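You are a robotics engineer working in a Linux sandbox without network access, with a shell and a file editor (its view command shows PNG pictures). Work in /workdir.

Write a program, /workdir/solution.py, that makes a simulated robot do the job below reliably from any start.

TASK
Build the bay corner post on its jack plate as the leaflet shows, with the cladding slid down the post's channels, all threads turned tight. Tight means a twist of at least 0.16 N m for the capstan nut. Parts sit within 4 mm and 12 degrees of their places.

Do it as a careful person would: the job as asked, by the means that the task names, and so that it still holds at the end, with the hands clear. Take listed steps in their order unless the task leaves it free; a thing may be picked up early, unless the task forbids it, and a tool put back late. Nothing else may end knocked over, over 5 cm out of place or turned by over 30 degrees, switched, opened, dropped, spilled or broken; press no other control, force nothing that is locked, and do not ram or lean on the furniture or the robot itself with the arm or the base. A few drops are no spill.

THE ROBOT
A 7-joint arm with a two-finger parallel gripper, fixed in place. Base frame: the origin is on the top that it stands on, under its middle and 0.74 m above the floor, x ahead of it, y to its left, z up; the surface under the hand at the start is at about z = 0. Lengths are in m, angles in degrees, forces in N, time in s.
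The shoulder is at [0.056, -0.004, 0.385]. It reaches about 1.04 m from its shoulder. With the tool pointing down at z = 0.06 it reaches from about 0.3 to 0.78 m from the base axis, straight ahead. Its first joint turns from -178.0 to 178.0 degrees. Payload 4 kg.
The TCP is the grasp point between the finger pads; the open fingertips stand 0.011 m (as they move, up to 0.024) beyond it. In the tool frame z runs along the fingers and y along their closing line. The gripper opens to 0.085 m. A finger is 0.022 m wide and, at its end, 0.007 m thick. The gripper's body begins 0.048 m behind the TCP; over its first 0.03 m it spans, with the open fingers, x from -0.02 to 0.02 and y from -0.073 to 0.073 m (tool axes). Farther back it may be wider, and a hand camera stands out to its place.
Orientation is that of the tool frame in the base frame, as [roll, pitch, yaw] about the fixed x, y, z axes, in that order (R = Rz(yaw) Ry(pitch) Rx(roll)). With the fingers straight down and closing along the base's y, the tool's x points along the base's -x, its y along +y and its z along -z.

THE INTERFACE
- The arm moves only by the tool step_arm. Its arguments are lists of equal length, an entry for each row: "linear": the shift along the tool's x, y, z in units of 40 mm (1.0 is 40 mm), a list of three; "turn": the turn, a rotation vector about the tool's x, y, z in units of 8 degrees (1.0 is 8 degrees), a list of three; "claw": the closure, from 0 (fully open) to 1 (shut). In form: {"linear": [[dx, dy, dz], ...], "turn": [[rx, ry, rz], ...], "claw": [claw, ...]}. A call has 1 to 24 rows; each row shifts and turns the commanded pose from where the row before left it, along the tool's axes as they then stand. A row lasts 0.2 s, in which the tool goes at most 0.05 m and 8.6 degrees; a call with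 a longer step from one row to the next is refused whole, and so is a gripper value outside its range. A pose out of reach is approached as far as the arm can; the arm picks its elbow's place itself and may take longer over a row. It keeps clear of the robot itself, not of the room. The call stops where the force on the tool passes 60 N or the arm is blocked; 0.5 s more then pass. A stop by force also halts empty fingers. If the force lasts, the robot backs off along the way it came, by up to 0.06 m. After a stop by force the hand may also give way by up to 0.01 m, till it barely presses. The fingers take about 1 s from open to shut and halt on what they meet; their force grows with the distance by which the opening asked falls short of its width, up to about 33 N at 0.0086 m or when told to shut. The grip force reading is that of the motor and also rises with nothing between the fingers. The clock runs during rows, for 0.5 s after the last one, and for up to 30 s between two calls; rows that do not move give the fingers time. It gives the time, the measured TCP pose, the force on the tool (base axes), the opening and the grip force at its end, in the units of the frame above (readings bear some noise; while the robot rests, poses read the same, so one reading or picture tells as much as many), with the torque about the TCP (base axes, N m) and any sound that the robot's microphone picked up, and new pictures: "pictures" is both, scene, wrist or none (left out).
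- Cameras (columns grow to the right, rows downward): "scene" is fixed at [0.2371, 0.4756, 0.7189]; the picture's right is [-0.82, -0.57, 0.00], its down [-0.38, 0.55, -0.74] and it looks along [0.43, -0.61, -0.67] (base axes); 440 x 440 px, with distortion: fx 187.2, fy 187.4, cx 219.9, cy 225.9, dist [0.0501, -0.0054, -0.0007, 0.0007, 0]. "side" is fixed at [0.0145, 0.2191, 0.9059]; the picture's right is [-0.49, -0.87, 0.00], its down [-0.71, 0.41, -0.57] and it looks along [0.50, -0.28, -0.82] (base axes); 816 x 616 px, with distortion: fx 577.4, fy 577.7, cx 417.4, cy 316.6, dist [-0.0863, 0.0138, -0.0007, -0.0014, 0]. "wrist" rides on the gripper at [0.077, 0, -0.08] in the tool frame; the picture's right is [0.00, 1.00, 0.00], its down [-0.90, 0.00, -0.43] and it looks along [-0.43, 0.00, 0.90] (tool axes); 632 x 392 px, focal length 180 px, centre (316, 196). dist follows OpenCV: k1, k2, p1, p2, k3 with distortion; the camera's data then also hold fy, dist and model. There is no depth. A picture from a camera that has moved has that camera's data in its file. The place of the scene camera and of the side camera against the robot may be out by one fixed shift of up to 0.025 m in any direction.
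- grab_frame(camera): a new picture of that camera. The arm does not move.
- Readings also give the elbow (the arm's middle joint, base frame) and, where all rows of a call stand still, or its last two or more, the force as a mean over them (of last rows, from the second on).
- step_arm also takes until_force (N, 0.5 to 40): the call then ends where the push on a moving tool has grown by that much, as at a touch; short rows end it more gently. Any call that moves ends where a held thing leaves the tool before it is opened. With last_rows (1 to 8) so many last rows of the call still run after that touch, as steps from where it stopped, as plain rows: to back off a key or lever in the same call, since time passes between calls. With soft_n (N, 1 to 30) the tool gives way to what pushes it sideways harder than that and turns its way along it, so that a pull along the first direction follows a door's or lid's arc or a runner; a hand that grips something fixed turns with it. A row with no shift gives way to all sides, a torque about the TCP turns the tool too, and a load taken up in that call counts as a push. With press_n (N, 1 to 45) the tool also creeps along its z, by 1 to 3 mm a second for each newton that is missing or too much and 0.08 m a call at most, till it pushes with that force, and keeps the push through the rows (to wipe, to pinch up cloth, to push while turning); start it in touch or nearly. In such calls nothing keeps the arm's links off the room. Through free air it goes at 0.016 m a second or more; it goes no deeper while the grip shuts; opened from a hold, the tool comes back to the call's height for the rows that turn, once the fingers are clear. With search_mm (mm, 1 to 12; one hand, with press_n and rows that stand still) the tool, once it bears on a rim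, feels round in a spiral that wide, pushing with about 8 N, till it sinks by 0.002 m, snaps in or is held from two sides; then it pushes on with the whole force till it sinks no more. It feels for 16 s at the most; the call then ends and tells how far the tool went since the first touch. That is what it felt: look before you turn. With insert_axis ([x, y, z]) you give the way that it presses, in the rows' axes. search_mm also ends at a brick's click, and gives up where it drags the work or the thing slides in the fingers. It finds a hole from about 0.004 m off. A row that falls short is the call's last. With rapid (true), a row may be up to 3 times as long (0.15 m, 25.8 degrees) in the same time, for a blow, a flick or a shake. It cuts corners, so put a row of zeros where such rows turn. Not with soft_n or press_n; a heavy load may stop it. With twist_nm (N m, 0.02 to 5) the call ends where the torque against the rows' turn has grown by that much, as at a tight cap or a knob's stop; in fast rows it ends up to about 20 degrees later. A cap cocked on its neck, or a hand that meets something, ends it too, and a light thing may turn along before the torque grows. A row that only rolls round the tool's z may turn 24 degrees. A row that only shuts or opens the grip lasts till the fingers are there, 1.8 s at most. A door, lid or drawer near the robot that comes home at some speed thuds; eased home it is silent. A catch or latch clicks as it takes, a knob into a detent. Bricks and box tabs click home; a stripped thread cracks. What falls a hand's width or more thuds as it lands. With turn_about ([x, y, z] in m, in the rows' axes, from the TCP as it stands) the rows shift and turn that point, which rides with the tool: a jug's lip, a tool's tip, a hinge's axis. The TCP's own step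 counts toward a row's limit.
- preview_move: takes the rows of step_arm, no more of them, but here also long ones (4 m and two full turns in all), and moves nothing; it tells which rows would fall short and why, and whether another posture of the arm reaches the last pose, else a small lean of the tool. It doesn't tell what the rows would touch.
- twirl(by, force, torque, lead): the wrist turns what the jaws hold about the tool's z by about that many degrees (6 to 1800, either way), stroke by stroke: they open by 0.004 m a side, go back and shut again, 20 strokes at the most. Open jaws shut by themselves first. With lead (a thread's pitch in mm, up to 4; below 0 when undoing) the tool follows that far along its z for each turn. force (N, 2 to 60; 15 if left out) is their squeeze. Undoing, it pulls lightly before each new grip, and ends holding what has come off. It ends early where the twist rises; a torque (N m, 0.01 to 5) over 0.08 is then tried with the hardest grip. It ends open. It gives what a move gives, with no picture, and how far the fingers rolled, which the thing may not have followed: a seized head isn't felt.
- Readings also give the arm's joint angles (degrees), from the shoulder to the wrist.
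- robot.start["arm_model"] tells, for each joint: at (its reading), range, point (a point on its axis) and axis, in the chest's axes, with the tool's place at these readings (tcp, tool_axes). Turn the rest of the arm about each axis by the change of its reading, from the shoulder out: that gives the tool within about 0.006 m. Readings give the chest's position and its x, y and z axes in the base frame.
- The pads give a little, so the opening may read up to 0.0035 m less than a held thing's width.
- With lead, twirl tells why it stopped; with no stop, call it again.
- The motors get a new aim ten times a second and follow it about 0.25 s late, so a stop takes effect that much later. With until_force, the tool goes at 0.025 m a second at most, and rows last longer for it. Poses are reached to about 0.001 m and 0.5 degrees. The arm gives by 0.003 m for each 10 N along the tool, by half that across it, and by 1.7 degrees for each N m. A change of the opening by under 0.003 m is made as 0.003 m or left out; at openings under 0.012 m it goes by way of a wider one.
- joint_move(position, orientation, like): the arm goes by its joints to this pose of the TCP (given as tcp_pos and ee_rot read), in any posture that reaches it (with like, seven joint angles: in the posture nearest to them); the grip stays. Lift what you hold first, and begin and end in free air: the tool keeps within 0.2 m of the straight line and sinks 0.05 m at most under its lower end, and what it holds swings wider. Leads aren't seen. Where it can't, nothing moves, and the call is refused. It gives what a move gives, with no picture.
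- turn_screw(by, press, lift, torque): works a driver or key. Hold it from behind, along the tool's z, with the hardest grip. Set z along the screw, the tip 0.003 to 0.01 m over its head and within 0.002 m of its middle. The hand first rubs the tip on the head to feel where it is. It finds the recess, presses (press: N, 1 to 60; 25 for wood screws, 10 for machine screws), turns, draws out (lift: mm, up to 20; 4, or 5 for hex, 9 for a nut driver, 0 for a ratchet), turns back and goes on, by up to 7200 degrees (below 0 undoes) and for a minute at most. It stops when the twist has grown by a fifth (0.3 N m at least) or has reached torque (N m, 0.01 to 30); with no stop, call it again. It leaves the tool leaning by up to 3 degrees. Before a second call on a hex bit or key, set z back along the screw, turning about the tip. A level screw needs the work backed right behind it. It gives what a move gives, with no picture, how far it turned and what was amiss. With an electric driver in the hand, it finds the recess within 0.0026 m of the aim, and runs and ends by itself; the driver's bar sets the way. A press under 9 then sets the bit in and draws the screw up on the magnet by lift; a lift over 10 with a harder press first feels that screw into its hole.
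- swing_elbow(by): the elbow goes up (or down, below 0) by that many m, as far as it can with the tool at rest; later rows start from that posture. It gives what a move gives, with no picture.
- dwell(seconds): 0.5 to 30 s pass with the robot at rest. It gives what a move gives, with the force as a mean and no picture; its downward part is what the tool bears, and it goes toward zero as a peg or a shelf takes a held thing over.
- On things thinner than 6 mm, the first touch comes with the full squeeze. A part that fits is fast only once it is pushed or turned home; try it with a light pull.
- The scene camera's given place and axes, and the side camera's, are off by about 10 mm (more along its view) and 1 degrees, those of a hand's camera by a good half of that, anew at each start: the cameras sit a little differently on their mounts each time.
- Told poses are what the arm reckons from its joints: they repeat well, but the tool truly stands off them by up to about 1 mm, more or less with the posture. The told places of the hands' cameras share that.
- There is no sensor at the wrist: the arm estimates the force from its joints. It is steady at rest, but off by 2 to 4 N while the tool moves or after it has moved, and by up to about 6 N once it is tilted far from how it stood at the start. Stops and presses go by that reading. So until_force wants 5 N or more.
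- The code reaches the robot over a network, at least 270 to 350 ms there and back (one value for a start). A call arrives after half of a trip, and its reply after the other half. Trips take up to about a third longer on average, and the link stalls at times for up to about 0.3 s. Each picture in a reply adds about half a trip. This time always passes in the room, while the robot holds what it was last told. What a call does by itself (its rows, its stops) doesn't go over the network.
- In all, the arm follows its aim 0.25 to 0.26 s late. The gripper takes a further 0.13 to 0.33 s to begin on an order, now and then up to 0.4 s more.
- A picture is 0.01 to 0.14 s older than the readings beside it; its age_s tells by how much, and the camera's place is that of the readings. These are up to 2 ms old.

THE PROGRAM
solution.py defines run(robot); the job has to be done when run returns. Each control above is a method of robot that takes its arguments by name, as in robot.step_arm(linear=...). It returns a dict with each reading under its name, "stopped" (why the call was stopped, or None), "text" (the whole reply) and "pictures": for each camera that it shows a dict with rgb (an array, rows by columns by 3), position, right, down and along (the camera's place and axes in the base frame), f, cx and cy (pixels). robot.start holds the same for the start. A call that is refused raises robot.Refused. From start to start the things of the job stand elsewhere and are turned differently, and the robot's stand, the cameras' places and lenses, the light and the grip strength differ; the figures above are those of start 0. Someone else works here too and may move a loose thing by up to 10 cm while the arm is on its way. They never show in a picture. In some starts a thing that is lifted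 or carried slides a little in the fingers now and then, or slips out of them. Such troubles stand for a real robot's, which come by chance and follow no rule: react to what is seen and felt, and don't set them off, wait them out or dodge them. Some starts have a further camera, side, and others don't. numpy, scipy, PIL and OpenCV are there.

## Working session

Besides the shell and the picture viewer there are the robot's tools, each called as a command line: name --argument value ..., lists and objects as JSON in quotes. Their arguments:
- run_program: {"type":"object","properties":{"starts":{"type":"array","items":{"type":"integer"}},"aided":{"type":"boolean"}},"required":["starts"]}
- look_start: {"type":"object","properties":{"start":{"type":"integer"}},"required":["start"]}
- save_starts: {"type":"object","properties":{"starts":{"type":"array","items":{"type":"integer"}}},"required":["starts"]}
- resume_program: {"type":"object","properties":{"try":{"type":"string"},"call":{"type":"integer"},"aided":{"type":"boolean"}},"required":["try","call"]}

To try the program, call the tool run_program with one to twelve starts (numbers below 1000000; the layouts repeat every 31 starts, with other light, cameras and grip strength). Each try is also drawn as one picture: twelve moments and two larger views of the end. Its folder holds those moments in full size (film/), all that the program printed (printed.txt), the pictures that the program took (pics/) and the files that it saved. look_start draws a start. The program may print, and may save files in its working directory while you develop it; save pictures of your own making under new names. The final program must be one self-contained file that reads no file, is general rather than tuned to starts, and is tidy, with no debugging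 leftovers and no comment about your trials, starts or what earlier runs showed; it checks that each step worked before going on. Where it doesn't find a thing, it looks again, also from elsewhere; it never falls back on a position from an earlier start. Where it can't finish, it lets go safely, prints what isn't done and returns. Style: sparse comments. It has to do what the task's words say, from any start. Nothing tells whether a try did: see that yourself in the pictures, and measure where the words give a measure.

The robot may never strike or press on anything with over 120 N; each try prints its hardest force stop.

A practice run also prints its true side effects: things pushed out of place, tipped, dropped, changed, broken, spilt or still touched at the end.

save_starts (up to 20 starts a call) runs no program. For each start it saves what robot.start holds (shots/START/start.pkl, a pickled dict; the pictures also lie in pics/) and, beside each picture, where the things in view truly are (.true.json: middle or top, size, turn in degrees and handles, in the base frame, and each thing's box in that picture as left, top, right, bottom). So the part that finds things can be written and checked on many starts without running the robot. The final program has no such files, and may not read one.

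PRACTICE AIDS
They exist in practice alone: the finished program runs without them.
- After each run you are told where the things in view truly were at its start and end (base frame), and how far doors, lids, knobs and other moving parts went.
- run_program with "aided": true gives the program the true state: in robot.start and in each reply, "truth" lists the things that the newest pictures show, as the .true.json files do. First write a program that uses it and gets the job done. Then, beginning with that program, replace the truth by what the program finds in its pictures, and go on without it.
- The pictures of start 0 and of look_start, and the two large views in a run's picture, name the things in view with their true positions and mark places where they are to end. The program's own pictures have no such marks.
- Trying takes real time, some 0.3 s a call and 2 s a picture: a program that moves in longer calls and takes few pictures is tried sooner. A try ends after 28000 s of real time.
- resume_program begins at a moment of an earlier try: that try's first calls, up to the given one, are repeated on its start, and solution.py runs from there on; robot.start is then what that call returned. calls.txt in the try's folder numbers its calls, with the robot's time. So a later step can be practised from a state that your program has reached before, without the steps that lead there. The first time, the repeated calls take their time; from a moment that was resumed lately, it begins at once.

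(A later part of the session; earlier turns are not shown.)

View /workdir/dev/v.jpg

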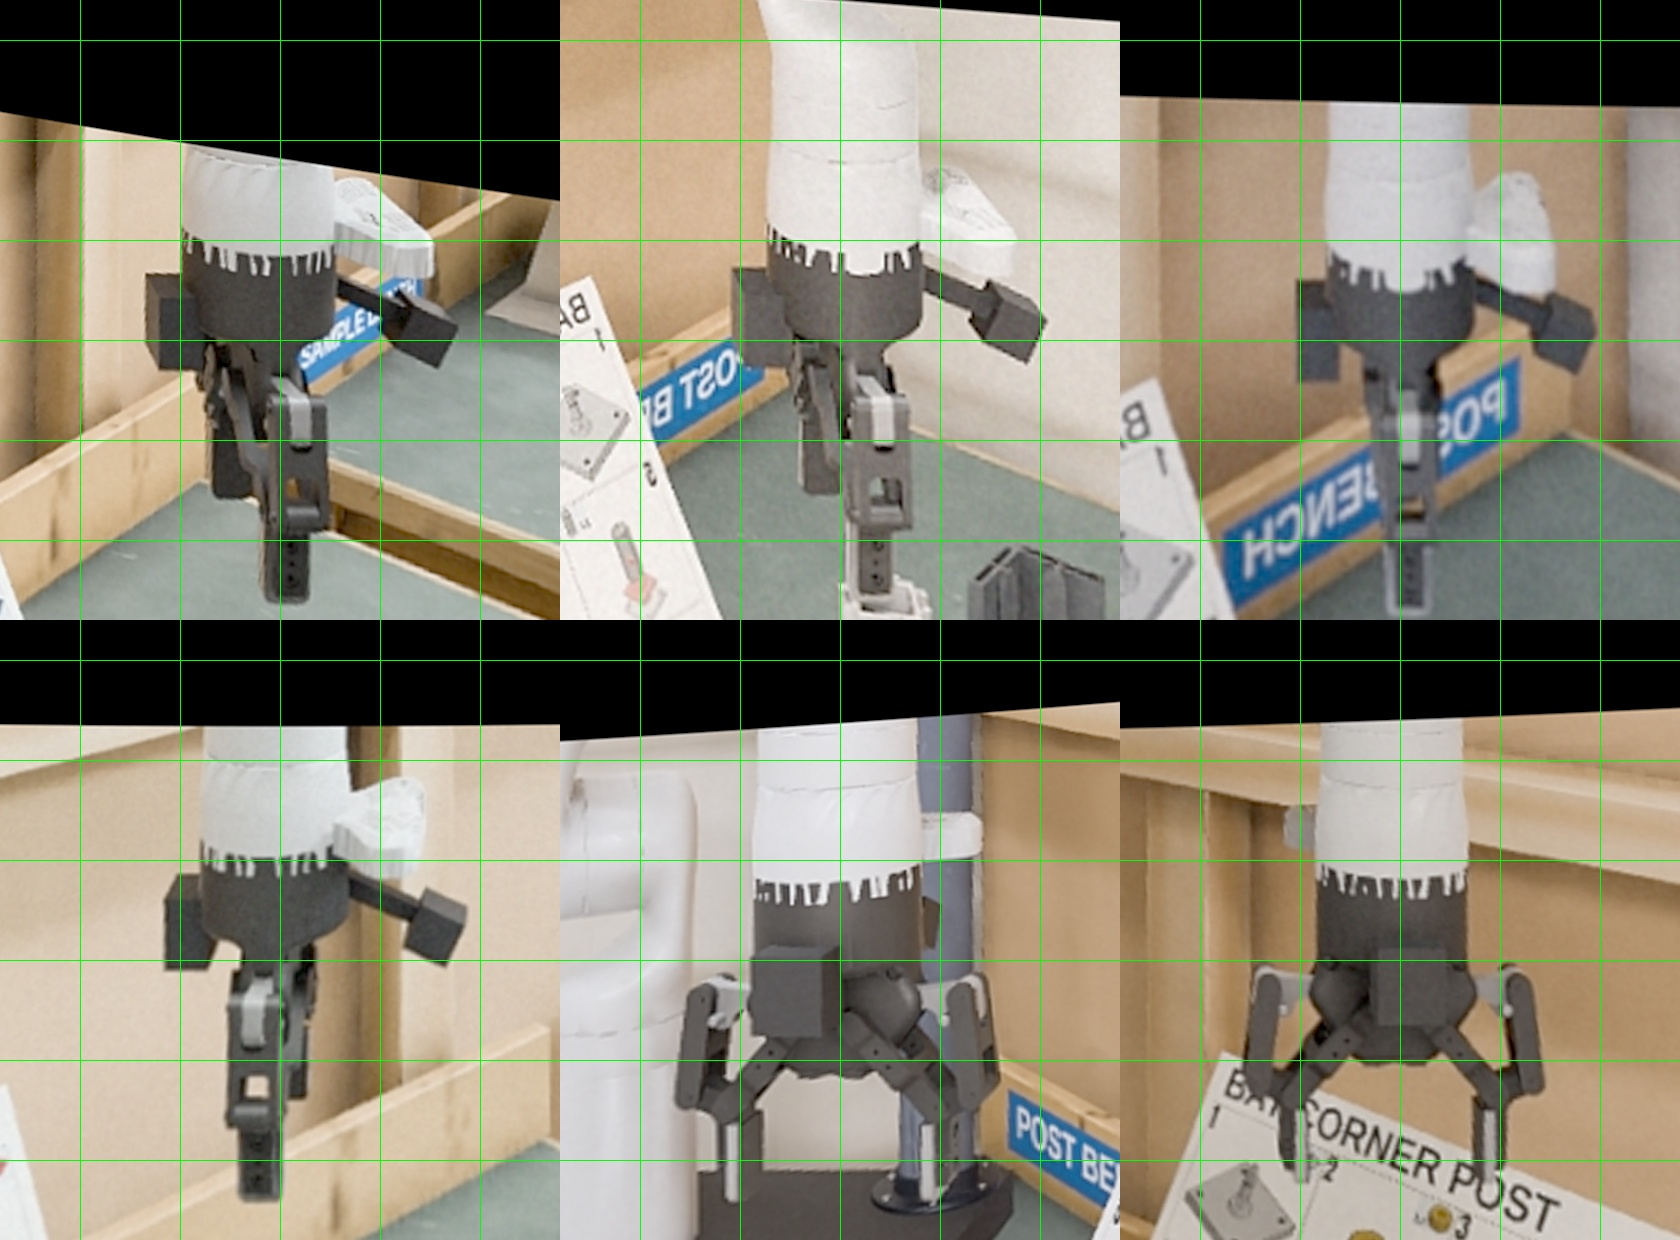

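```bash
cd /workdir; cat > dev/kin.py <<'E'
import numpy as np
import cv2
from scipy.spatial.transform import Rotation

FLIP = np.diag([1.0, -1.0, -1.0])
UP = np.array([0.0, 0.0, 1.0])


def rot(vec):
    return cv2.Rodrigues(np.asarray(vec, float))[0]


def rotvec(R):
    return Rotation.from_matrix(R).as_rotvec()


def rot_z(deg):
    return rot([0, 0, np.radians(deg)])


def frame(p=(0, 0, 0), R=np.eye(3)):
    T = np.eye(4)
    T[:3, :3], T[:3, 3] = R, p
    return T


def inv(T):
    return frame(-T[:3, :3].T @ T[:3, 3], T[:3, :3].T)


def apply(T, pts):
    return np.asarray(pts) @ T[:3, :3].T + T[:3, 3]


def wrap(deg, period=360.0):
    return (deg + period / 2) % period - period / 2


def azimuth(p):
    return np.degrees(np.arctan2(p[1], p[0] - 0.06))


def hand_pose(p, heading, lean=0.0):
    """Fingers down, the camera's side towards heading, the fingers leaning that way."""
    return frame(p, rot_z(heading) @ rot([0, -np.radians(lean), 0]) @ FLIP)


def split(R):
    """An orientation as a turn about the vertical (degrees) and a tilt after it."""
    axis = np.cross(UP, R[:, 2])
    tilt = axis / max(np.linalg.norm(axis), 1e-12) * np.arccos(np.clip(R[2, 2], -1, 1))
    flat = rot(-tilt) @ R
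    return np.degrees(np.arctan2(flat[1, 0], flat[0, 0])), tilt


class Kinematics:
    def __init__(self, start):
        m = start["arm_model"]
        chest = frame(start["chest position"], np.array(start["chest axes"]).T)
        self.at = np.array(m["at"], float)
        self.range = np.array(m["range"], float)
        self.points = apply(chest, m["point"])
        self.axes = np.array(m["axis"]) @ chest[:3, :3].T
        self.axes /= np.linalg.norm(self.axes, axis=1)[:, None]
        self.tool = chest @ frame(m["tcp"], Rotation.from_matrix(np.array(m["tool_axes"]).T).as_matrix())

    def forward(self, q):
        T, points, axes = np.eye(4), [], []
        for p, a, turn in zip(self.points, self.axes, np.radians(q - self.at)):
            points.append(apply(T, p))
            axes.append(T[:3, :3] @ a)
            R = rot(a * turn)
            T = T @ frame(p - R @ p, R)
        return T @ self.tool, np.array(points), np.array(axes)

    def solve(self, T):
        """Elbow-up joint angles for a tool pose, or None."""
        wrist = T[:3, 3] - 0.3095 * T[:3, 2]
        d = wrist - self.points[1] * [0, 0, 1] - [0.06, 0, 0]
        reach, upper, fore = np.linalg.norm(d), 0.4208, 0.3143
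        if not 0.2 < reach < upper + fore - 0.002:
            return None
        q = np.zeros(7)
        q[0] = azimuth(wrist)
        q[1] = np.degrees(np.arccos(d[2] / reach) - np.arccos((upper**2 + reach**2 - fore**2) / (2 * upper * reach)))
        q[3] = 180 - np.degrees(np.arccos((upper**2 + fore**2 - reach**2) / (2 * upper * fore)))
        M = (rot_z(q[0]) @ rot([0, np.radians(q[1] + q[3]), 0])).T @ T[:3, :3] @ rot_z(180)
        q[5] = np.degrees(np.arccos(np.clip(M[2, 2], -1, 1)))
        q[4] = -np.degrees(np.arctan2(M[1, 2], M[0, 2]))
        q[6] = -np.degrees(np.arctan2(M[2, 1], -M[2, 0]))
        if abs(q[4]) > 90:
            q[4], q[5], q[6] = wrap(q[4] + 180), -q[5], wrap(q[6] + 180)
        return q

    def margin(self, q):
        return -1.0 if q is None else np.minimum(q - self.range[:, 0], self.range[:, 1] - q).min()


class Arm:
    def __init__(self, robot):
        self.robot = robot
        self.kin = Kinematics(robot.start)
        self.claw = 0.0
        self.log = []
        self.read(robot.start)

    def read(self, reply):
        self.reply = reply
        self.log.append(reply)
        self.pose = frame(reply["tcp_pos"], Rotation.from_euler("xyz", reply["ee_rot"], degrees=True).as_matrix())
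        self.joints = np.array(reply["joint angles"], float)
        return reply

    def show(self, tag=''):
        o=self.reply
        print(tag,'t',o['time'],'p',o['tcp_pos'],'r',o['ee_rot'],'F',o['wrist_force'],'T',o['wrist_torque'],'gap',o['finger_gap'],o['grasp_force'],'q',o['joint angles'],'STOP '+o['stopped'] if o['stopped'] else '')

    def between(self, A, B, step=0.04, turn=8.0, q7=None):
        (h0, t0), (h1, t1) = split(A[:3, :3] @ FLIP), split(B[:3, :3] @ FLIP)
        a0, a1 = azimuth(A[:3, 3]), azimuth(B[:3, 3])
        dh = wrap(h1 - a1) - wrap(h0 - a0) + a1 - a0
        p0, p1 = A[:3, 3], B[:3, 3]
        n = int(max(1, np.ceil(np.linalg.norm(p1 - p0) / step),
                    np.ceil(np.hypot(dh, np.degrees(np.linalg.norm(t1 - t0))) / turn)))
        return [frame(p0 + s * (p1 - p0), rot(t0 + s * (t1 - t0)) @ rot_z(h0 + s * dh) @ FLIP)
                for s in np.arange(1, n + 1) / n]

    def follow(self, poses, **options):
        for i in range(0, len(poses), 24):
            chain = [self.pose if i == 0 else poses[i - 1]] + poses[i:i + 24]
            steps = [inv(a) @ b for a, b in zip(chain, chain[1:])]
            self.read(self.robot.step_arm(
                linear=[(s[:3, 3] / 0.04).tolist() for s in steps],
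                turn=[(np.degrees(rotvec(s[:3, :3])) / 8).tolist() for s in steps],
                claw=[self.claw] * len(steps), **options))
            if self.reply["stopped"]:
                break
        return self.reply

    def go(self, *targets, step=0.04, **options):
        poses = [self.pose]
        for T in targets:
            poses += self.between(poses[-1], T, step)
        return self.follow(poses[1:], **options)

    def grip(self, claw, n=1, **options):
        self.claw = claw
        return self.read(self.robot.step_arm(linear=[[0, 0, 0]] * n, turn=[[0, 0, 0]] * n, claw=[claw] * n, **options))

    def pic(self, cam='wrist', tag=''):
        o = self.robot.grab_frame(camera=cam)
        o = dict(o); o['tag']=tag; o['pose']=self.pose
        self.log.append(o)
        return o

    def save(self, name='log.pkl'):
        import pickle
        pickle.dump(self.log, open(name, 'wb'))
E
python3 - <<'E'
import sys; sys.path.insert(0,'dev')
from kin import *
import pickle
np.set_printoptions(precision=3,suppress=True,linewidth=200)
d=pickle.load(open('shots/3/start.pkl','rb')); K=Kinematics(d)
for p,h,l in (((.5,0,.1),0,0),((.5,.2,.1),70,0),((.5,.2,.1),100,20),((.9,.3,.02),20,38),((.175,-.09,.02),-30,-25),((.3,0,.02),0,0),((.25,0,.02),20,0),((.78,0,.06),20,0)):
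    T=hand_pose(p,h,l); q=K.solve(T)
    if q is None: print(p,None); continue
    E=inv(T)@K.forward(q)[0]; print(p,h,l,q,E[:3,3],np.degrees(rotvec(E[:3,:3])),K.margin(q))
E
cat > dev/e2.py <<'E'
def run(robot):
    np.set_printoptions(precision=2,suppress=True,linewidth=200)
    a=Arm(robot)
    T={}
    for t in robot.start['truth']: T.setdefault(t['name'],t)
    a.go(hand_pose([0.35,0.2,0.3],30)); a.show()
    print(a.pic().keys())
    for i in range(3): a.grip(0); a.show('zero')
    for d in ([.0003,0,0],[.0003,0,0],[.0003,0,0],[0,.0003,0],[0,.0003,0],[0,.0003,0],[0,0,.0003],[0,0,.0003],[-.001,0,0],[0,-.001,0]):
        a.read(robot.step_arm(linear=[(np.array(d)/.04).tolist()],turn=[[0,0,0]],claw=[0],pictures='wrist')); a.show(str(d)); print('    cam',a.reply['pictures']['wrist']['position']*1000)
    def look(c,h,lean,dist,tag,safe=0.16):
        P=hand_pose([0,0,0],h,lean)
        along=P[:3,:3]@rot([0,np.radians(12),0])@[-.43,0,.903]
        P[:3,3]=np.array(c)-along*dist-P[:3,:3]@[.077,0,-.08]
        q=a.kin.solve(P)
        if a.kin.margin(q)<4: print('skip',tag,h,lean); return
        U=P.copy(); U[2,3]=max(U[2,3],safe); V=a.pose.copy(); V[2,3]=max(V[2,3],safe)
        a.go(V,U,P); a.grip(0,2); a.show(tag); a.pic(tag=tag)
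    c=T['jack plate']['centre']
    for h,l in ((30,0),(120,0),(180,0),(120,20),(-60,-30),(-60,0),(-120,0),(-120,-30),(30,25),(0,-35)): look([c[0],c[1],.03],h,l,0.15,'plate')
    c=T['post foot']['centre']
    for h,l in ((169,-35),(79,-35),(79,10),(-11,10)): look([c[0],c[1],.015],h,l,0.135,'foot')
    c=T['corner post']['centre']
    for h,l in ((7,13),(97,13),(187,0),(-83,0),(-83,-20)): look([c[0],c[1],.11],h,l,0.115,'post')
    c=T['corner cover']['centre']
    for h,l in ((11,13),(101,13),(191,13),(-79,13),(56,-30),(146,-30),(-34,-30),(226,-30)): look([c[0],c[1],.11],h,l,0.115,'cover')
    c=[0.447, -0.129]
    for h,l in ((59,13),(-31,13),(-121,13),(149,13),(59,-30),(-121,-30),(-31,-30)): look([c[0],c[1],.11],h,l,0.115,'adaptor')
    c=T['post head']['centre']
    for h,l in ((92,-45),(-88,-45),(92,10),(-88,10)): look([c[0],c[1],.03],h,l,0.14,'head')
    c=T['capstan nut']['centre']
    for h,l in ((-38,-25),(-38,-40)): look([c[0],c[1],.01],h,l,0.17,'nut',0.12)
    a.save()
E
cat dev/kin.py dev/e2.py > solution.py
```

```text
(0.5, 0, 0.1) 0 0 [  0.     44.071   0.    107.979  -0.     27.95    0.   ] [-0.    -0.001  0.   ] [ 0.002 -0.014 -0.004] 37.021078107849405
(0.5, 0.2, 0.1) 70 0 [24.444 47.182  0.    99.059 -0.    33.759 45.556] [ 0.001 -0.001  0.   ] [ 0.011 -0.008 -0.003] 45.94126561498368
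(0.5, 0.2, 0.1) 100 20 [ 11.799  48.295   0.    102.342 -37.136  34.489 120.057] [ 0.001 -0.     0.   ] [ 0.014  0.007 -0.001] 42.658159415494694
(0.9, 0.3, 0.02) 20 38 [19.56  87.314  0.    29.265 -0.631 25.423  0.917] [-0.    -0.001  0.   ] [ 0.002 -0.014  0.004] 27.26508938913412
(0.175, -0.09, 0.02) -30 -25 [-34.245  58.677   0.    136.695  10.665   9.732  -6.666] [-0.    -0.001 -0.   ] [ 0.004 -0.013 -0.006] 8.304751481750031
(0.3, 0, 0.02) 0 0 [  0.     55.069   0.    144.445   0.    -19.514   0.   ] [-0.    -0.001 -0.   ] [ 0.009 -0.014 -0.004] 0.5546571597948287
(0.25, 0, 0.02) None
(0.78, 0, 0.06) 20 0 [ 0.    81.24   0.    23.391 -0.    75.37  20.   ] [ 0.    -0.001  0.   ] [ 0.006 -0.013  0.005] 21.390614332346956
```

run_program --starts '[3]' --aided true

```text
start 3: the program ran to its end; ended at 267 s after 135 calls; force stops 0; side effects: none; picture: runs/006_start3/film.png
truly, at the start (base frame, m): thrust washer middle [0.38, 0.066, 0.004], turned -4.0 degrees; post foot middle [0.381, 0.335, 0.015], turned 79.0 degrees; corner post middle [0.374, 0.594, 0.055], turned -83.0 degrees; frame adaptor middle [0.453, 0.081, 0.055], turned -93.0 degrees; frame adaptor middle [0.447, -0.129, 0.055], turned -121.0 degrees; corner cover middle [0.125, 0.424, 0.055], turned -79.0 degrees; post head middle [0.327, -0.127, 0.02], turned 92.0 degrees; capstan nut middle [0.175, -0.092, 0.009], turned 28.0 degrees; jack plate middle [0.31, 0.2, 0.03], turned -90.0 degrees; leaflet middle [0.625, 0.22, 0.133], turned -88.0 degrees
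truly, at the end (base frame, m): thrust washer middle [0.38, 0.066, 0.004], turned -4.0 degrees; post foot middle [0.381, 0.335, 0.015], turned 79.0 degrees; corner post middle [0.374, 0.594, 0.055], turned -83.0 degrees; frame adaptor middle [0.453, 0.081, 0.055], turned -93.0 degrees; frame adaptor middle [0.447, -0.129, 0.055], turned -121.0 degrees; corner cover middle [0.125, 0.424, 0.055], turned -79.0 degrees; post head middle [0.327, -0.127, 0.02], turned 92.0 degrees; capstan nut middle [0.175, -0.092, 0.009], turned 28.0 degrees; jack plate middle [0.31, 0.2, 0.03], turned -90.0 degrees
 gap 0.0852 0.1 q [57.3, 55.7, -33.3, 83.7, 13.6, 74.3, -35.1] 
cover t 166.6 p [0.1484, 0.4087, 0.1625] r [-179.9, 30.1, 146.0] F [1.9, -2.1, 0.0] T [0.25, 0.13, -0.16] gap 0.0852 0.2 q [71.1, 53.7, -39.6, 94.6, 51.8, 77.3, 12.4] 
cover t 175.4 p [0.1019, 0.4393, 0.1624] r [180.0, 29.7, -33.9] F [1.2, -0.1, -0.2] T [0.44, -0.1, 0.32] gap 0.0852 0.0 q [38.9, 45.0, -37.2, 116.1, -11.3, 20.3, -89.3] 
cover t 186.0 p [0.1439, 0.4437, 0.1626] r [179.7, 30.1, -134.4] F [1.5, -3.2, -0.5] T [0.66, -0.22, 0.13] gap 0.0852 0.1 q [91.0, 34.8, -3.9, 128.0, 99.6, 24.2, 36.0] 
adaptor t 190.1 p [0.1944, 0.3308, 0.1626] r [165.0, 22.3, -167.8] F [0.0, -1.1, -0.5] T [0.24, -0.03, -0.06] gap 0.0852 0.0 q [48.9, 37.3, -42.4, 144.8, 114.8, 42.6, 2.3] 
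adaptor t 195.6 p [0.1737, 0.4273, 0.1458] r [148.4, 3.3, 147.3] F [-0.3, -1.2, -1.8] T [0.39, -0.49, -0.08] gap 0.0852 0.0 q [49.3, 54.3, -55.9, 133.2, 113.1, 62.0, -39.3] 
adaptor t 206.7 p [0.4749, -0.0808, 0.1301] r [179.9, -13.0, -121.1] F [1.3, -1.5, 0.4] T [0.44, 0.16, 0.04] gap 0.0852 0.2 q [-26.8, 49.2, -37.5, 104.2, 49.9, 54.1, -160.4] 
skip adaptor 149 13
adaptor t 215.2 p [0.4331, -0.1528, 0.1622] r [179.9, 30.0, 59.1] F [2.0, -0.6, -0.7] T [0.36, 0.25, 0.05] gap 0.0852 0.1 q [-38.5, 62.6, -62.7, 103.7, 69.7, 89.5, 6.2] 
adaptor t 224.1 p [0.4618, -0.1051, 0.1626] r [-179.9, 29.8, -121.2] F [0.2, -2.1, 0.0] T [0.47, -0.4, 0.06] gap 0.0852 0.1 q [-73.5, 56.8, -59.2, 114.2, 32.1, 31.5, -118.4] 
adaptor t 229.9 p [0.4231, -0.1144, 0.1627] r [-179.7, 30.0, -31.0] F [1.8, -1.6, 0.5] T [0.57, -0.02, 0.29] gap 0.0852 0.0 q [-54.1, 71.3, -69.0, 86.4, 44.1, 89.0, -52.2] 
head t 236.8 p [0.3269, -0.1195, 0.1013] r [179.9, 45.1, 92.0] F [0.9, -1.0, -2.1] T [-0.06, -0.01, 0.06] gap 0.0852 0.1 q [-17.3, 75.5, -54.1, 136.2, 87.7, 96.3, -22.3] 
head t 246.3 p [0.3275, -0.1351, 0.1011] r [-179.9, 45.0, -87.7] F [0.5, -1.5, 0.8] T [0.26, -0.43, 0.22] gap 0.0852 0.1 q [-89.1, 81.5, -65.0, 104.0, 37.0, 64.8, -77.1] 
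head t 255.7 p [0.3285, -0.1806, 0.0775] r [-179.8, -10.0, 91.7] F [0.4, -1.3, 0.7] T [0.49, -0.28, 0.12] gap 0.0852 0.0 q [-85.7, 96.5, -92.9, 122.2, 85.6, 90.4, 55.1] 
skip head -88 10
nut t 262.3 p [0.1767, -0.0948, 0.1024] r [-179.7, 24.9, -37.6] F [-0.3, -1.1, -0.5] T [0.47, -0.3, 0.19] gap 0.0852 0.1 q [-83.8, 76.2, -73.5, 136.6, 65.8, 70.9, -79.6] 
nut t 265.8 p [0.1952, -0.1079, 0.0995] r [179.7, 40.1, -38.3] F [0.2, -1.1, 0.5] T [0.44, -0.24, 0.44] gap 0.0852 0.1 q [-80.3, 82.4, -69.3, 119.1, 54.2, 82.1, -65.8]
```

```bash
cd /workdir; cut -c1-200 runs/006_start3/printed.txt | head -48 | sed 's/gap.*q/q/; s/F .*T [^q]*//'
```

```text
 t 4.5 p [0.3498, 0.2002, 0.2997] r [180.0, -0.3, 29.8] q [52.2, 13.4, 21.6, 113.4, -6.1, 53.9, 2.3] 
dict_keys(['stopped', 'text', 'taken', 'truth', 'pictures', 'tag', 'pose'])
zero t 6.1 p [0.3499, 0.2001, 0.2993] r [-180.0, -0.2, 30.0] q [52.1, 13.5, 21.6, 113.4, -6.1, 53.9, 2.4] 
zero t 7.2 p [0.3499, 0.2001, 0.2993] r [-180.0, -0.2, 30.0] q [52.1, 13.5, 21.6, 113.4, -6.1, 53.9, 2.4] 
zero t 8.2 p [0.3499, 0.2001, 0.2993] r [-180.0, -0.2, 30.0] q [52.1, 13.5, 21.6, 113.4, -6.1, 53.9, 2.4] 
[0.0003, 0, 0] t 9.3 p [0.3499, 0.2001, 0.2993] r [-180.0, -0.2, 30.0] q [52.1, 13.5, 21.6, 113.4, -6.1, 53.9, 2.4] 
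    cam [416.1 238.4 380. ]
[0.0003, 0, 0] t 10.6 p [0.3508, 0.2007, 0.2992] r [-180.0, -0.2, 30.0] q [52.1, 13.7, 21.5, 113.2, -6.1, 54.0, 2.5] 
    cam [416.9 238.8 380. ]
[0.0003, 0, 0] t 11.8 p [0.3508, 0.2007, 0.2992] r [-180.0, -0.2, 30.0] q [52.1, 13.6, 21.5, 113.2, -6.1, 54.0, 2.5] 
    cam [416.9 238.9 380. ]
[0, 0.0003, 0] t 13.1 p [0.3508, 0.2007, 0.2992] r [-180.0, -0.2, 30.0] q [52.1, 13.6, 21.5, 113.2, -6.1, 54.0, 2.5] 
    cam [416.9 238.9 380. ]
[0, 0.0003, 0] t 14.4 p [0.3514, 0.1996, 0.2991] r [-180.0, -0.2, 29.9] q [51.9, 13.6, 21.6, 113.2, -6.1, 54.0, 2.6] 
    cam [417.5 237.9 380.2]
[0, 0.0003, 0] t 15.6 p [0.3514, 0.1996, 0.2991] r [-180.0, -0.2, 30.0] q [52.0, 13.6, 21.6, 113.2, -6.1, 54.0, 2.6] 
    cam [417.4 238.  380.2]
[0, 0, 0.0003] t 16.9 p [0.3514, 0.1996, 0.2991] r [-180.0, -0.2, 30.0] q [52.0, 13.6, 21.6, 113.2, -6.1, 54.0, 2.6] 
    cam [417.4 238.  380.2]
[0, 0, 0.0003] t 18.1 p [0.3514, 0.1996, 0.2991] r [-180.0, -0.2, 30.0] q [52.0, 13.6, 21.6, 113.2, -6.1, 54.0, 2.6] 
    cam [417.4 238.  380.2]
[-0.001, 0, 0] t 19.4 p [0.3503, 0.1993, 0.299] r [-180.0, -0.2, 30.0] q [52.0, 13.5, 21.6, 113.4, -6.1, 53.9, 2.6] 
    cam [416.7 237.5 380. ]
[0, -0.001, 0] t 20.6 p [0.3497, 0.2004, 0.2991] r [-180.0, -0.2, 30.0] q [52.1, 13.5, 21.5, 113.4, -6.1, 53.9, 2.4] 
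    cam [416.  238.4 379.9]
plate t 24.6 p [0.2728, 0.1785, 0.0955] r [-179.8, 0.3, 30.0] q [41.5, 37.4, 2.7, 138.4, -23.0, 4.8, 13.6] 
plate t 30.6 p [0.3313, 0.1635, 0.0966] r [179.9, 0.2, 120.0] q [27.8, 38.4, -4.3, 131.4, 16.1, 10.6, 72.9] 
plate t 35.9 p [0.3517, 0.1996, 0.0958] r [179.9, -0.1, 180.0] q [21.1, 41.7, -17.8, 124.1, 37.4, 19.4, 109.6] 
plate t 41.2 p [0.3413, 0.1465, 0.0775] r [179.9, -19.8, 120.1] q [-9.5, 49.4, -25.8, 126.9, 3.4, 14.0, 107.5] 
plate t 50.3 p [0.3089, 0.2028, 0.1084] r [180.0, 30.1, -59.8] q [13.0, 43.9, 1.8, 128.5, -61.3, 34.3, -12.1] 
plate t 54.7 p [0.2881, 0.2366, 0.0956] r [-180.0, 0.1, -60.2] q [61.2, 40.0, 21.0, 129.9, -48.7, 18.0, -57.6] 
plate t 59.8 p [0.3316, 0.2362, 0.0964] r [179.9, -0.2, -119.9] q [70.0, 46.5, 41.8, 124.4, -61.0, 33.5, -101.8] 
skip plate -120 -30
skip plate 30 25
plate t 66.6 p [0.313, 0.2004, 0.1081] r [179.8, 34.9, 0.0] q [32.4, 52.5, 11.5, 101.2, -24.4, 63.0, -4.3] 
foot t 75.7 p [0.3892, 0.3333, 0.0835] r [179.8, 35.0, 168.7] q [86.2, 54.9, 27.5, 116.4, 62.9, 13.9, 36.5] 
foot t 81.8 p [0.3791, 0.3279, 0.083] r [-179.9, 34.9, 79.1] q [61.0, 66.7, 13.4, 67.5, 2.7, 78.2, 25.6] 
foot t 86.6 p [0.3713, 0.2821, 0.058] r [179.8, -9.7, 79.1] q [31.9, 47.9, -7.5, 119.7, -9.2, 5.4, 51.6] 
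foot t 93.0 p [0.3285, 0.3452, 0.0578] r [-179.8, -9.7, -11.2] q [77.0, 51.6, 27.2, 113.6, -39.7, 18.8, -33.3] 
post t 98.1 p [0.3174, 0.587, 0.1297] r [-179.9, -13.2, 7.0] q [89.7, 61.0, 38.3, 69.9, -27.2, 51.9, -47.2] 
post t 103.7 p [0.3808, 0.5384, 0.1294] r [-180.0, -12.8, 96.8] q [56.0, 53.0, 2.0, 78.0, -15.7, 40.4, 53.1] 
post t 109.1 p [0.4234, 0.6006, 0.1424] r [-179.8, -0.1, -172.8] q [56.0, 71.3, -11.8, 32.1, 11.6, 77.4, 124.8] 
post t 121.3 p [0.3679, 0.6435, 0.1414] r [-179.7, 0.1, -83.1] q [69.4, 73.4, 24.6, 28.0, -23.6, 80.7, -141.1] 
post t 125.3 p [0.3693, 0.6304, 0.1571] r [179.9, 20.0, -83.0] q [66.8, 57.2, 18.3, 66.4, -38.6, 47.8, -117.7] 
cover t 132.1 p [0.0704, 0.4135, 0.13] r [-179.8, -12.8, 11.1] q [101.8, 38.7, 5.4, 114.9, 21.0, 27.2, -105.3] 
cover t 137.9 p [0.1353, 0.369, 0.1297] r [179.7, -13.1, 101.0] q [61.4, 35.1, -16.4, 131.3, 52.9, 4.7, -25.4] 
cover t 143.4 p [0.1801, 0.4341, 0.13] r [-179.9, -13.1, -169.0] q [32.4, 66.2, -65.3, 96.6, 52.5, 61.6, 79.0] 
cover t 154.2 p [0.1151, 0.4795, 0.1291] r [-180.0, -13.0, -79.3] q [92.1, 50.9, 11.6, 84.2, -6.2, 58.2, -159.2] 
```

```bash
cd /workdir; cat > dev/t1.py <<'E'
import sys; sys.path.insert(0,'dev')
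from kin import *
import pickle
from scipy.optimize import least_squares
np.set_printoptions(precision=3,suppress=True,linewidth=200)
L=pickle.load(open('runs/006_start3/log.pkl','rb'))
V=[o for o in L if 'tag' in o]
def camT(c): 
    R=np.array([c['right'],c['down'],c['along']]).T
    u,_,vt=np.linalg.svd(R); return frame(c['position'],u@vt)
Ms=[inv(o['pose'])@camT(o['pictures']['wrist']) for o in V]
print(np.mean(Ms,0),np.std(Ms,0)[:3,3]*1000, Rotation.from_matrix([m[:3,:3] for m in Ms]).mean().as_matrix().round(5).tolist(),np.mean(Ms,0)[:3,3].round(5).tolist())
def proj(T,P,f=180.4):
    C=apply(inv(T),P); return np.stack([316+f*C[...,0]/C[...,2],196+f*C[...,1]/C[...,2]],-1)
H=np.array([[.04,.04,0],[-.04,.04,0],[-.04,-.04,0],[.04,-.04,0]])
obs=[]
for o in V:
    if o['tag']!='plate': continue
    c=o['pictures']['wrist']; g=c['rgb'].astype(np.float32).mean(2); T=camT(c)
    uv=proj(T,H+[.31,.2,.008])
    bh=cv2.morphologyEx(g,cv2.MORPH_BLACKHAT,cv2.getStructuringElement(cv2.MORPH_ELLIPSE,(21,21)))
    sc=cv2.GaussianBlur(bh,(0,0),2)
    best=max(((sum(sc[int(v+dy),int(u+dx)] for u,v in uv),dx,dy) for dx in range(-16,17) for dy in range(-16,17)))
    for k,(u,v) in enumerate(uv+best[1:]):
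        for it in range(4):
            x0,y0=int(round(u)),int(round(v)); w=bh[y0-10:y0+11,x0-10:x0+11]; w=np.clip((w/w.max()-.35)/.3,0,1)
            Y,X=np.mgrid[-10:11,-10:11]; w=w*(np.hypot(X,Y)<10); u=x0+(w*X).sum()/w.sum(); v=y0+(w*Y).sum()/w.sum()
        obs.append((T,k,u+.5,v+.5))
def res(x):
    D=frame(x[:3],rot(x[3:6])); P=apply(frame([x[6],x[7],x[8]],rot_z(x[9])),H*x[10])
    return np.concatenate([proj(T@D,P[k],x[11])-[u,v] for T,k,u,v in obs]+[[(x[8]-.008)*1000]])
r=least_squares(res,[0,0,0,0,0,0,.31,.2,.008,0,1,180.4],loss='soft_l1',f_scale=.3,x_scale='jac')
print(r.x[:3]*1000,np.degrees(r.x[3:6]),r.x[6:9]*1000,r.x[9:]); print(r.fun[:-1].reshape(-1,8))
pickle.dump(frame(r.x[:3],rot(r.x[3:6])),open('dev/D3.pkl','wb'))
E
python3 dev/t1.py
```

```text
[[-0.    -0.903 -0.43   0.077]
 [ 1.    -0.    -0.     0.   ]
 [ 0.    -0.43   0.903 -0.08 ]
 [ 0.     0.     0.     1.   ]] [0.274 0.203 0.207] [[-0.00019, -0.90265, -0.43038], [1.0, -0.0001, -0.00025], [0.00018, -0.43038, 0.90265]] [0.07679, 2e-05, -0.08047]
[ -1.82    6.625 -25.758] [ 0.772 -0.002  1.237] [309.282 200.239   7.999] [ -1.34    1.124 176.134]
[[-0.014 -0.022  0.003  0.281 -0.08   0.304 -0.08   0.247]
 [ 0.063 -0.078  0.086 -0.387 -0.045  0.073  0.081  0.287]
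 [ 0.202 -1.434 -0.112  0.134  0.071  0.031 -0.098  0.437]
 [ 0.145 -0.035  0.161  0.184  0.067 -0.118  0.028  0.115]
 [ 7.936 20.311 11.743 23.424  1.596 23.595 19.477 12.352]
 [ 0.955 -2.563  1.799 -2.243 -0.376  0.156 -0.187 -0.09 ]
 [-1.91  -2.351 -0.36   0.178 -0.398 -0.314 -0.48  -0.092]
 [-0.255 -0.233 -1.045 -0.431 -0.078 -1.381 -0.207 -0.451]]
```

```bash
cd /workdir; cat > dev/t2.py <<'E'
import sys; sys.path.insert(0,'dev')
from kin import *
import pickle
L=pickle.load(open('runs/006_start3/log.pkl','rb'))
V=[o for o in L if 'tag' in o]
for i,o in enumerate(V): print(i,o['tag'],end='; ')
def crop(i,cx=316,cy=157,r=75,k=4):
    im=V[i]['pictures']['wrist']['rgb'][...,::-1]
    im=cv2.resize(im[cy-r:cy+r,cx-r:cx+r],None,fx=k,fy=k,interpolation=cv2.INTER_LANCZOS4)
    return (255*(im/255.)**.75).astype(np.uint8)
sel=[int(a) for a in sys.argv[1:]]
ims=[crop(i) for i in sel]
cv2.imwrite('dev/v.jpg',np.vstack([np.hstack(ims[i:i+3]) for i in range(0,len(ims),3)]))
E
python3 dev/t2.py 5 8 9 23 28 32 34 36 37
```

```text
0 ; 1 plate; 2 plate; 3 plate; 4 plate; 5 plate; 6 plate; 7 plate; 8 plate; 9 foot; 10 foot; 11 foot; 12 foot; 13 post; 14 post; 15 post; 16 post; 17 post; 18 cover; 19 cover; 20 cover; 21 cover; 22 cover; 23 cover; 24 cover; 25 cover; 26 adaptor; 27 adaptor; 28 adaptor; 29 adaptor; 30 adaptor; 31 adaptor; 32 head; 33 head; 34 head; 35 nut; 36 nut; Traceback (most recent call last):
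  File "/workdir/dev/t2.py", line 12, in <module>
    ims=[crop(i) for i in sel]
         ~~~~^^^
  File "/workdir/dev/t2.py", line 8, in crop
    im=V[i]['pictures']['wrist']['rgb'][...,::-1]
       ~^^^
IndexError: list index out of range
```

View /workdir/dev/v.jpg

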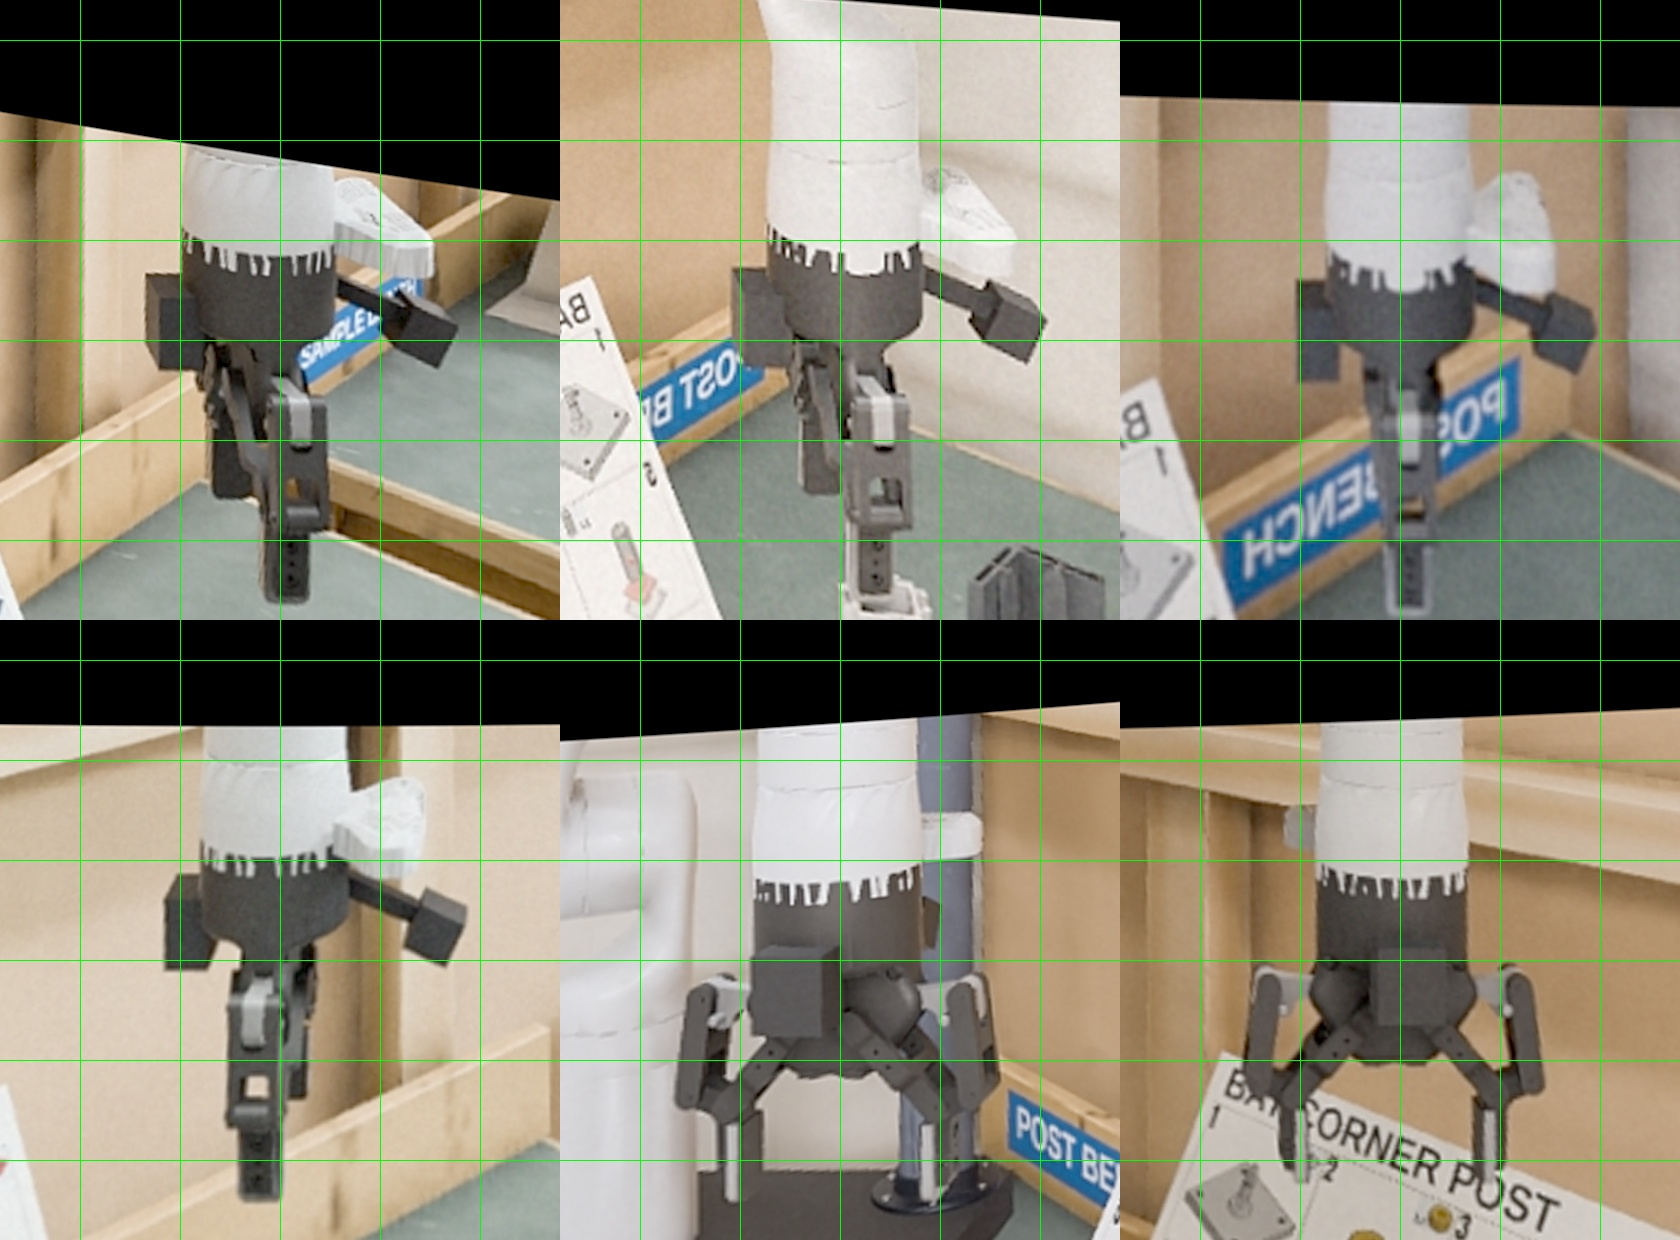

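```bash
cd /workdir; python3 dev/t2.py 5 8 9 22 29 30 32 34 36 >/dev/null
```

```text
(no output)
```

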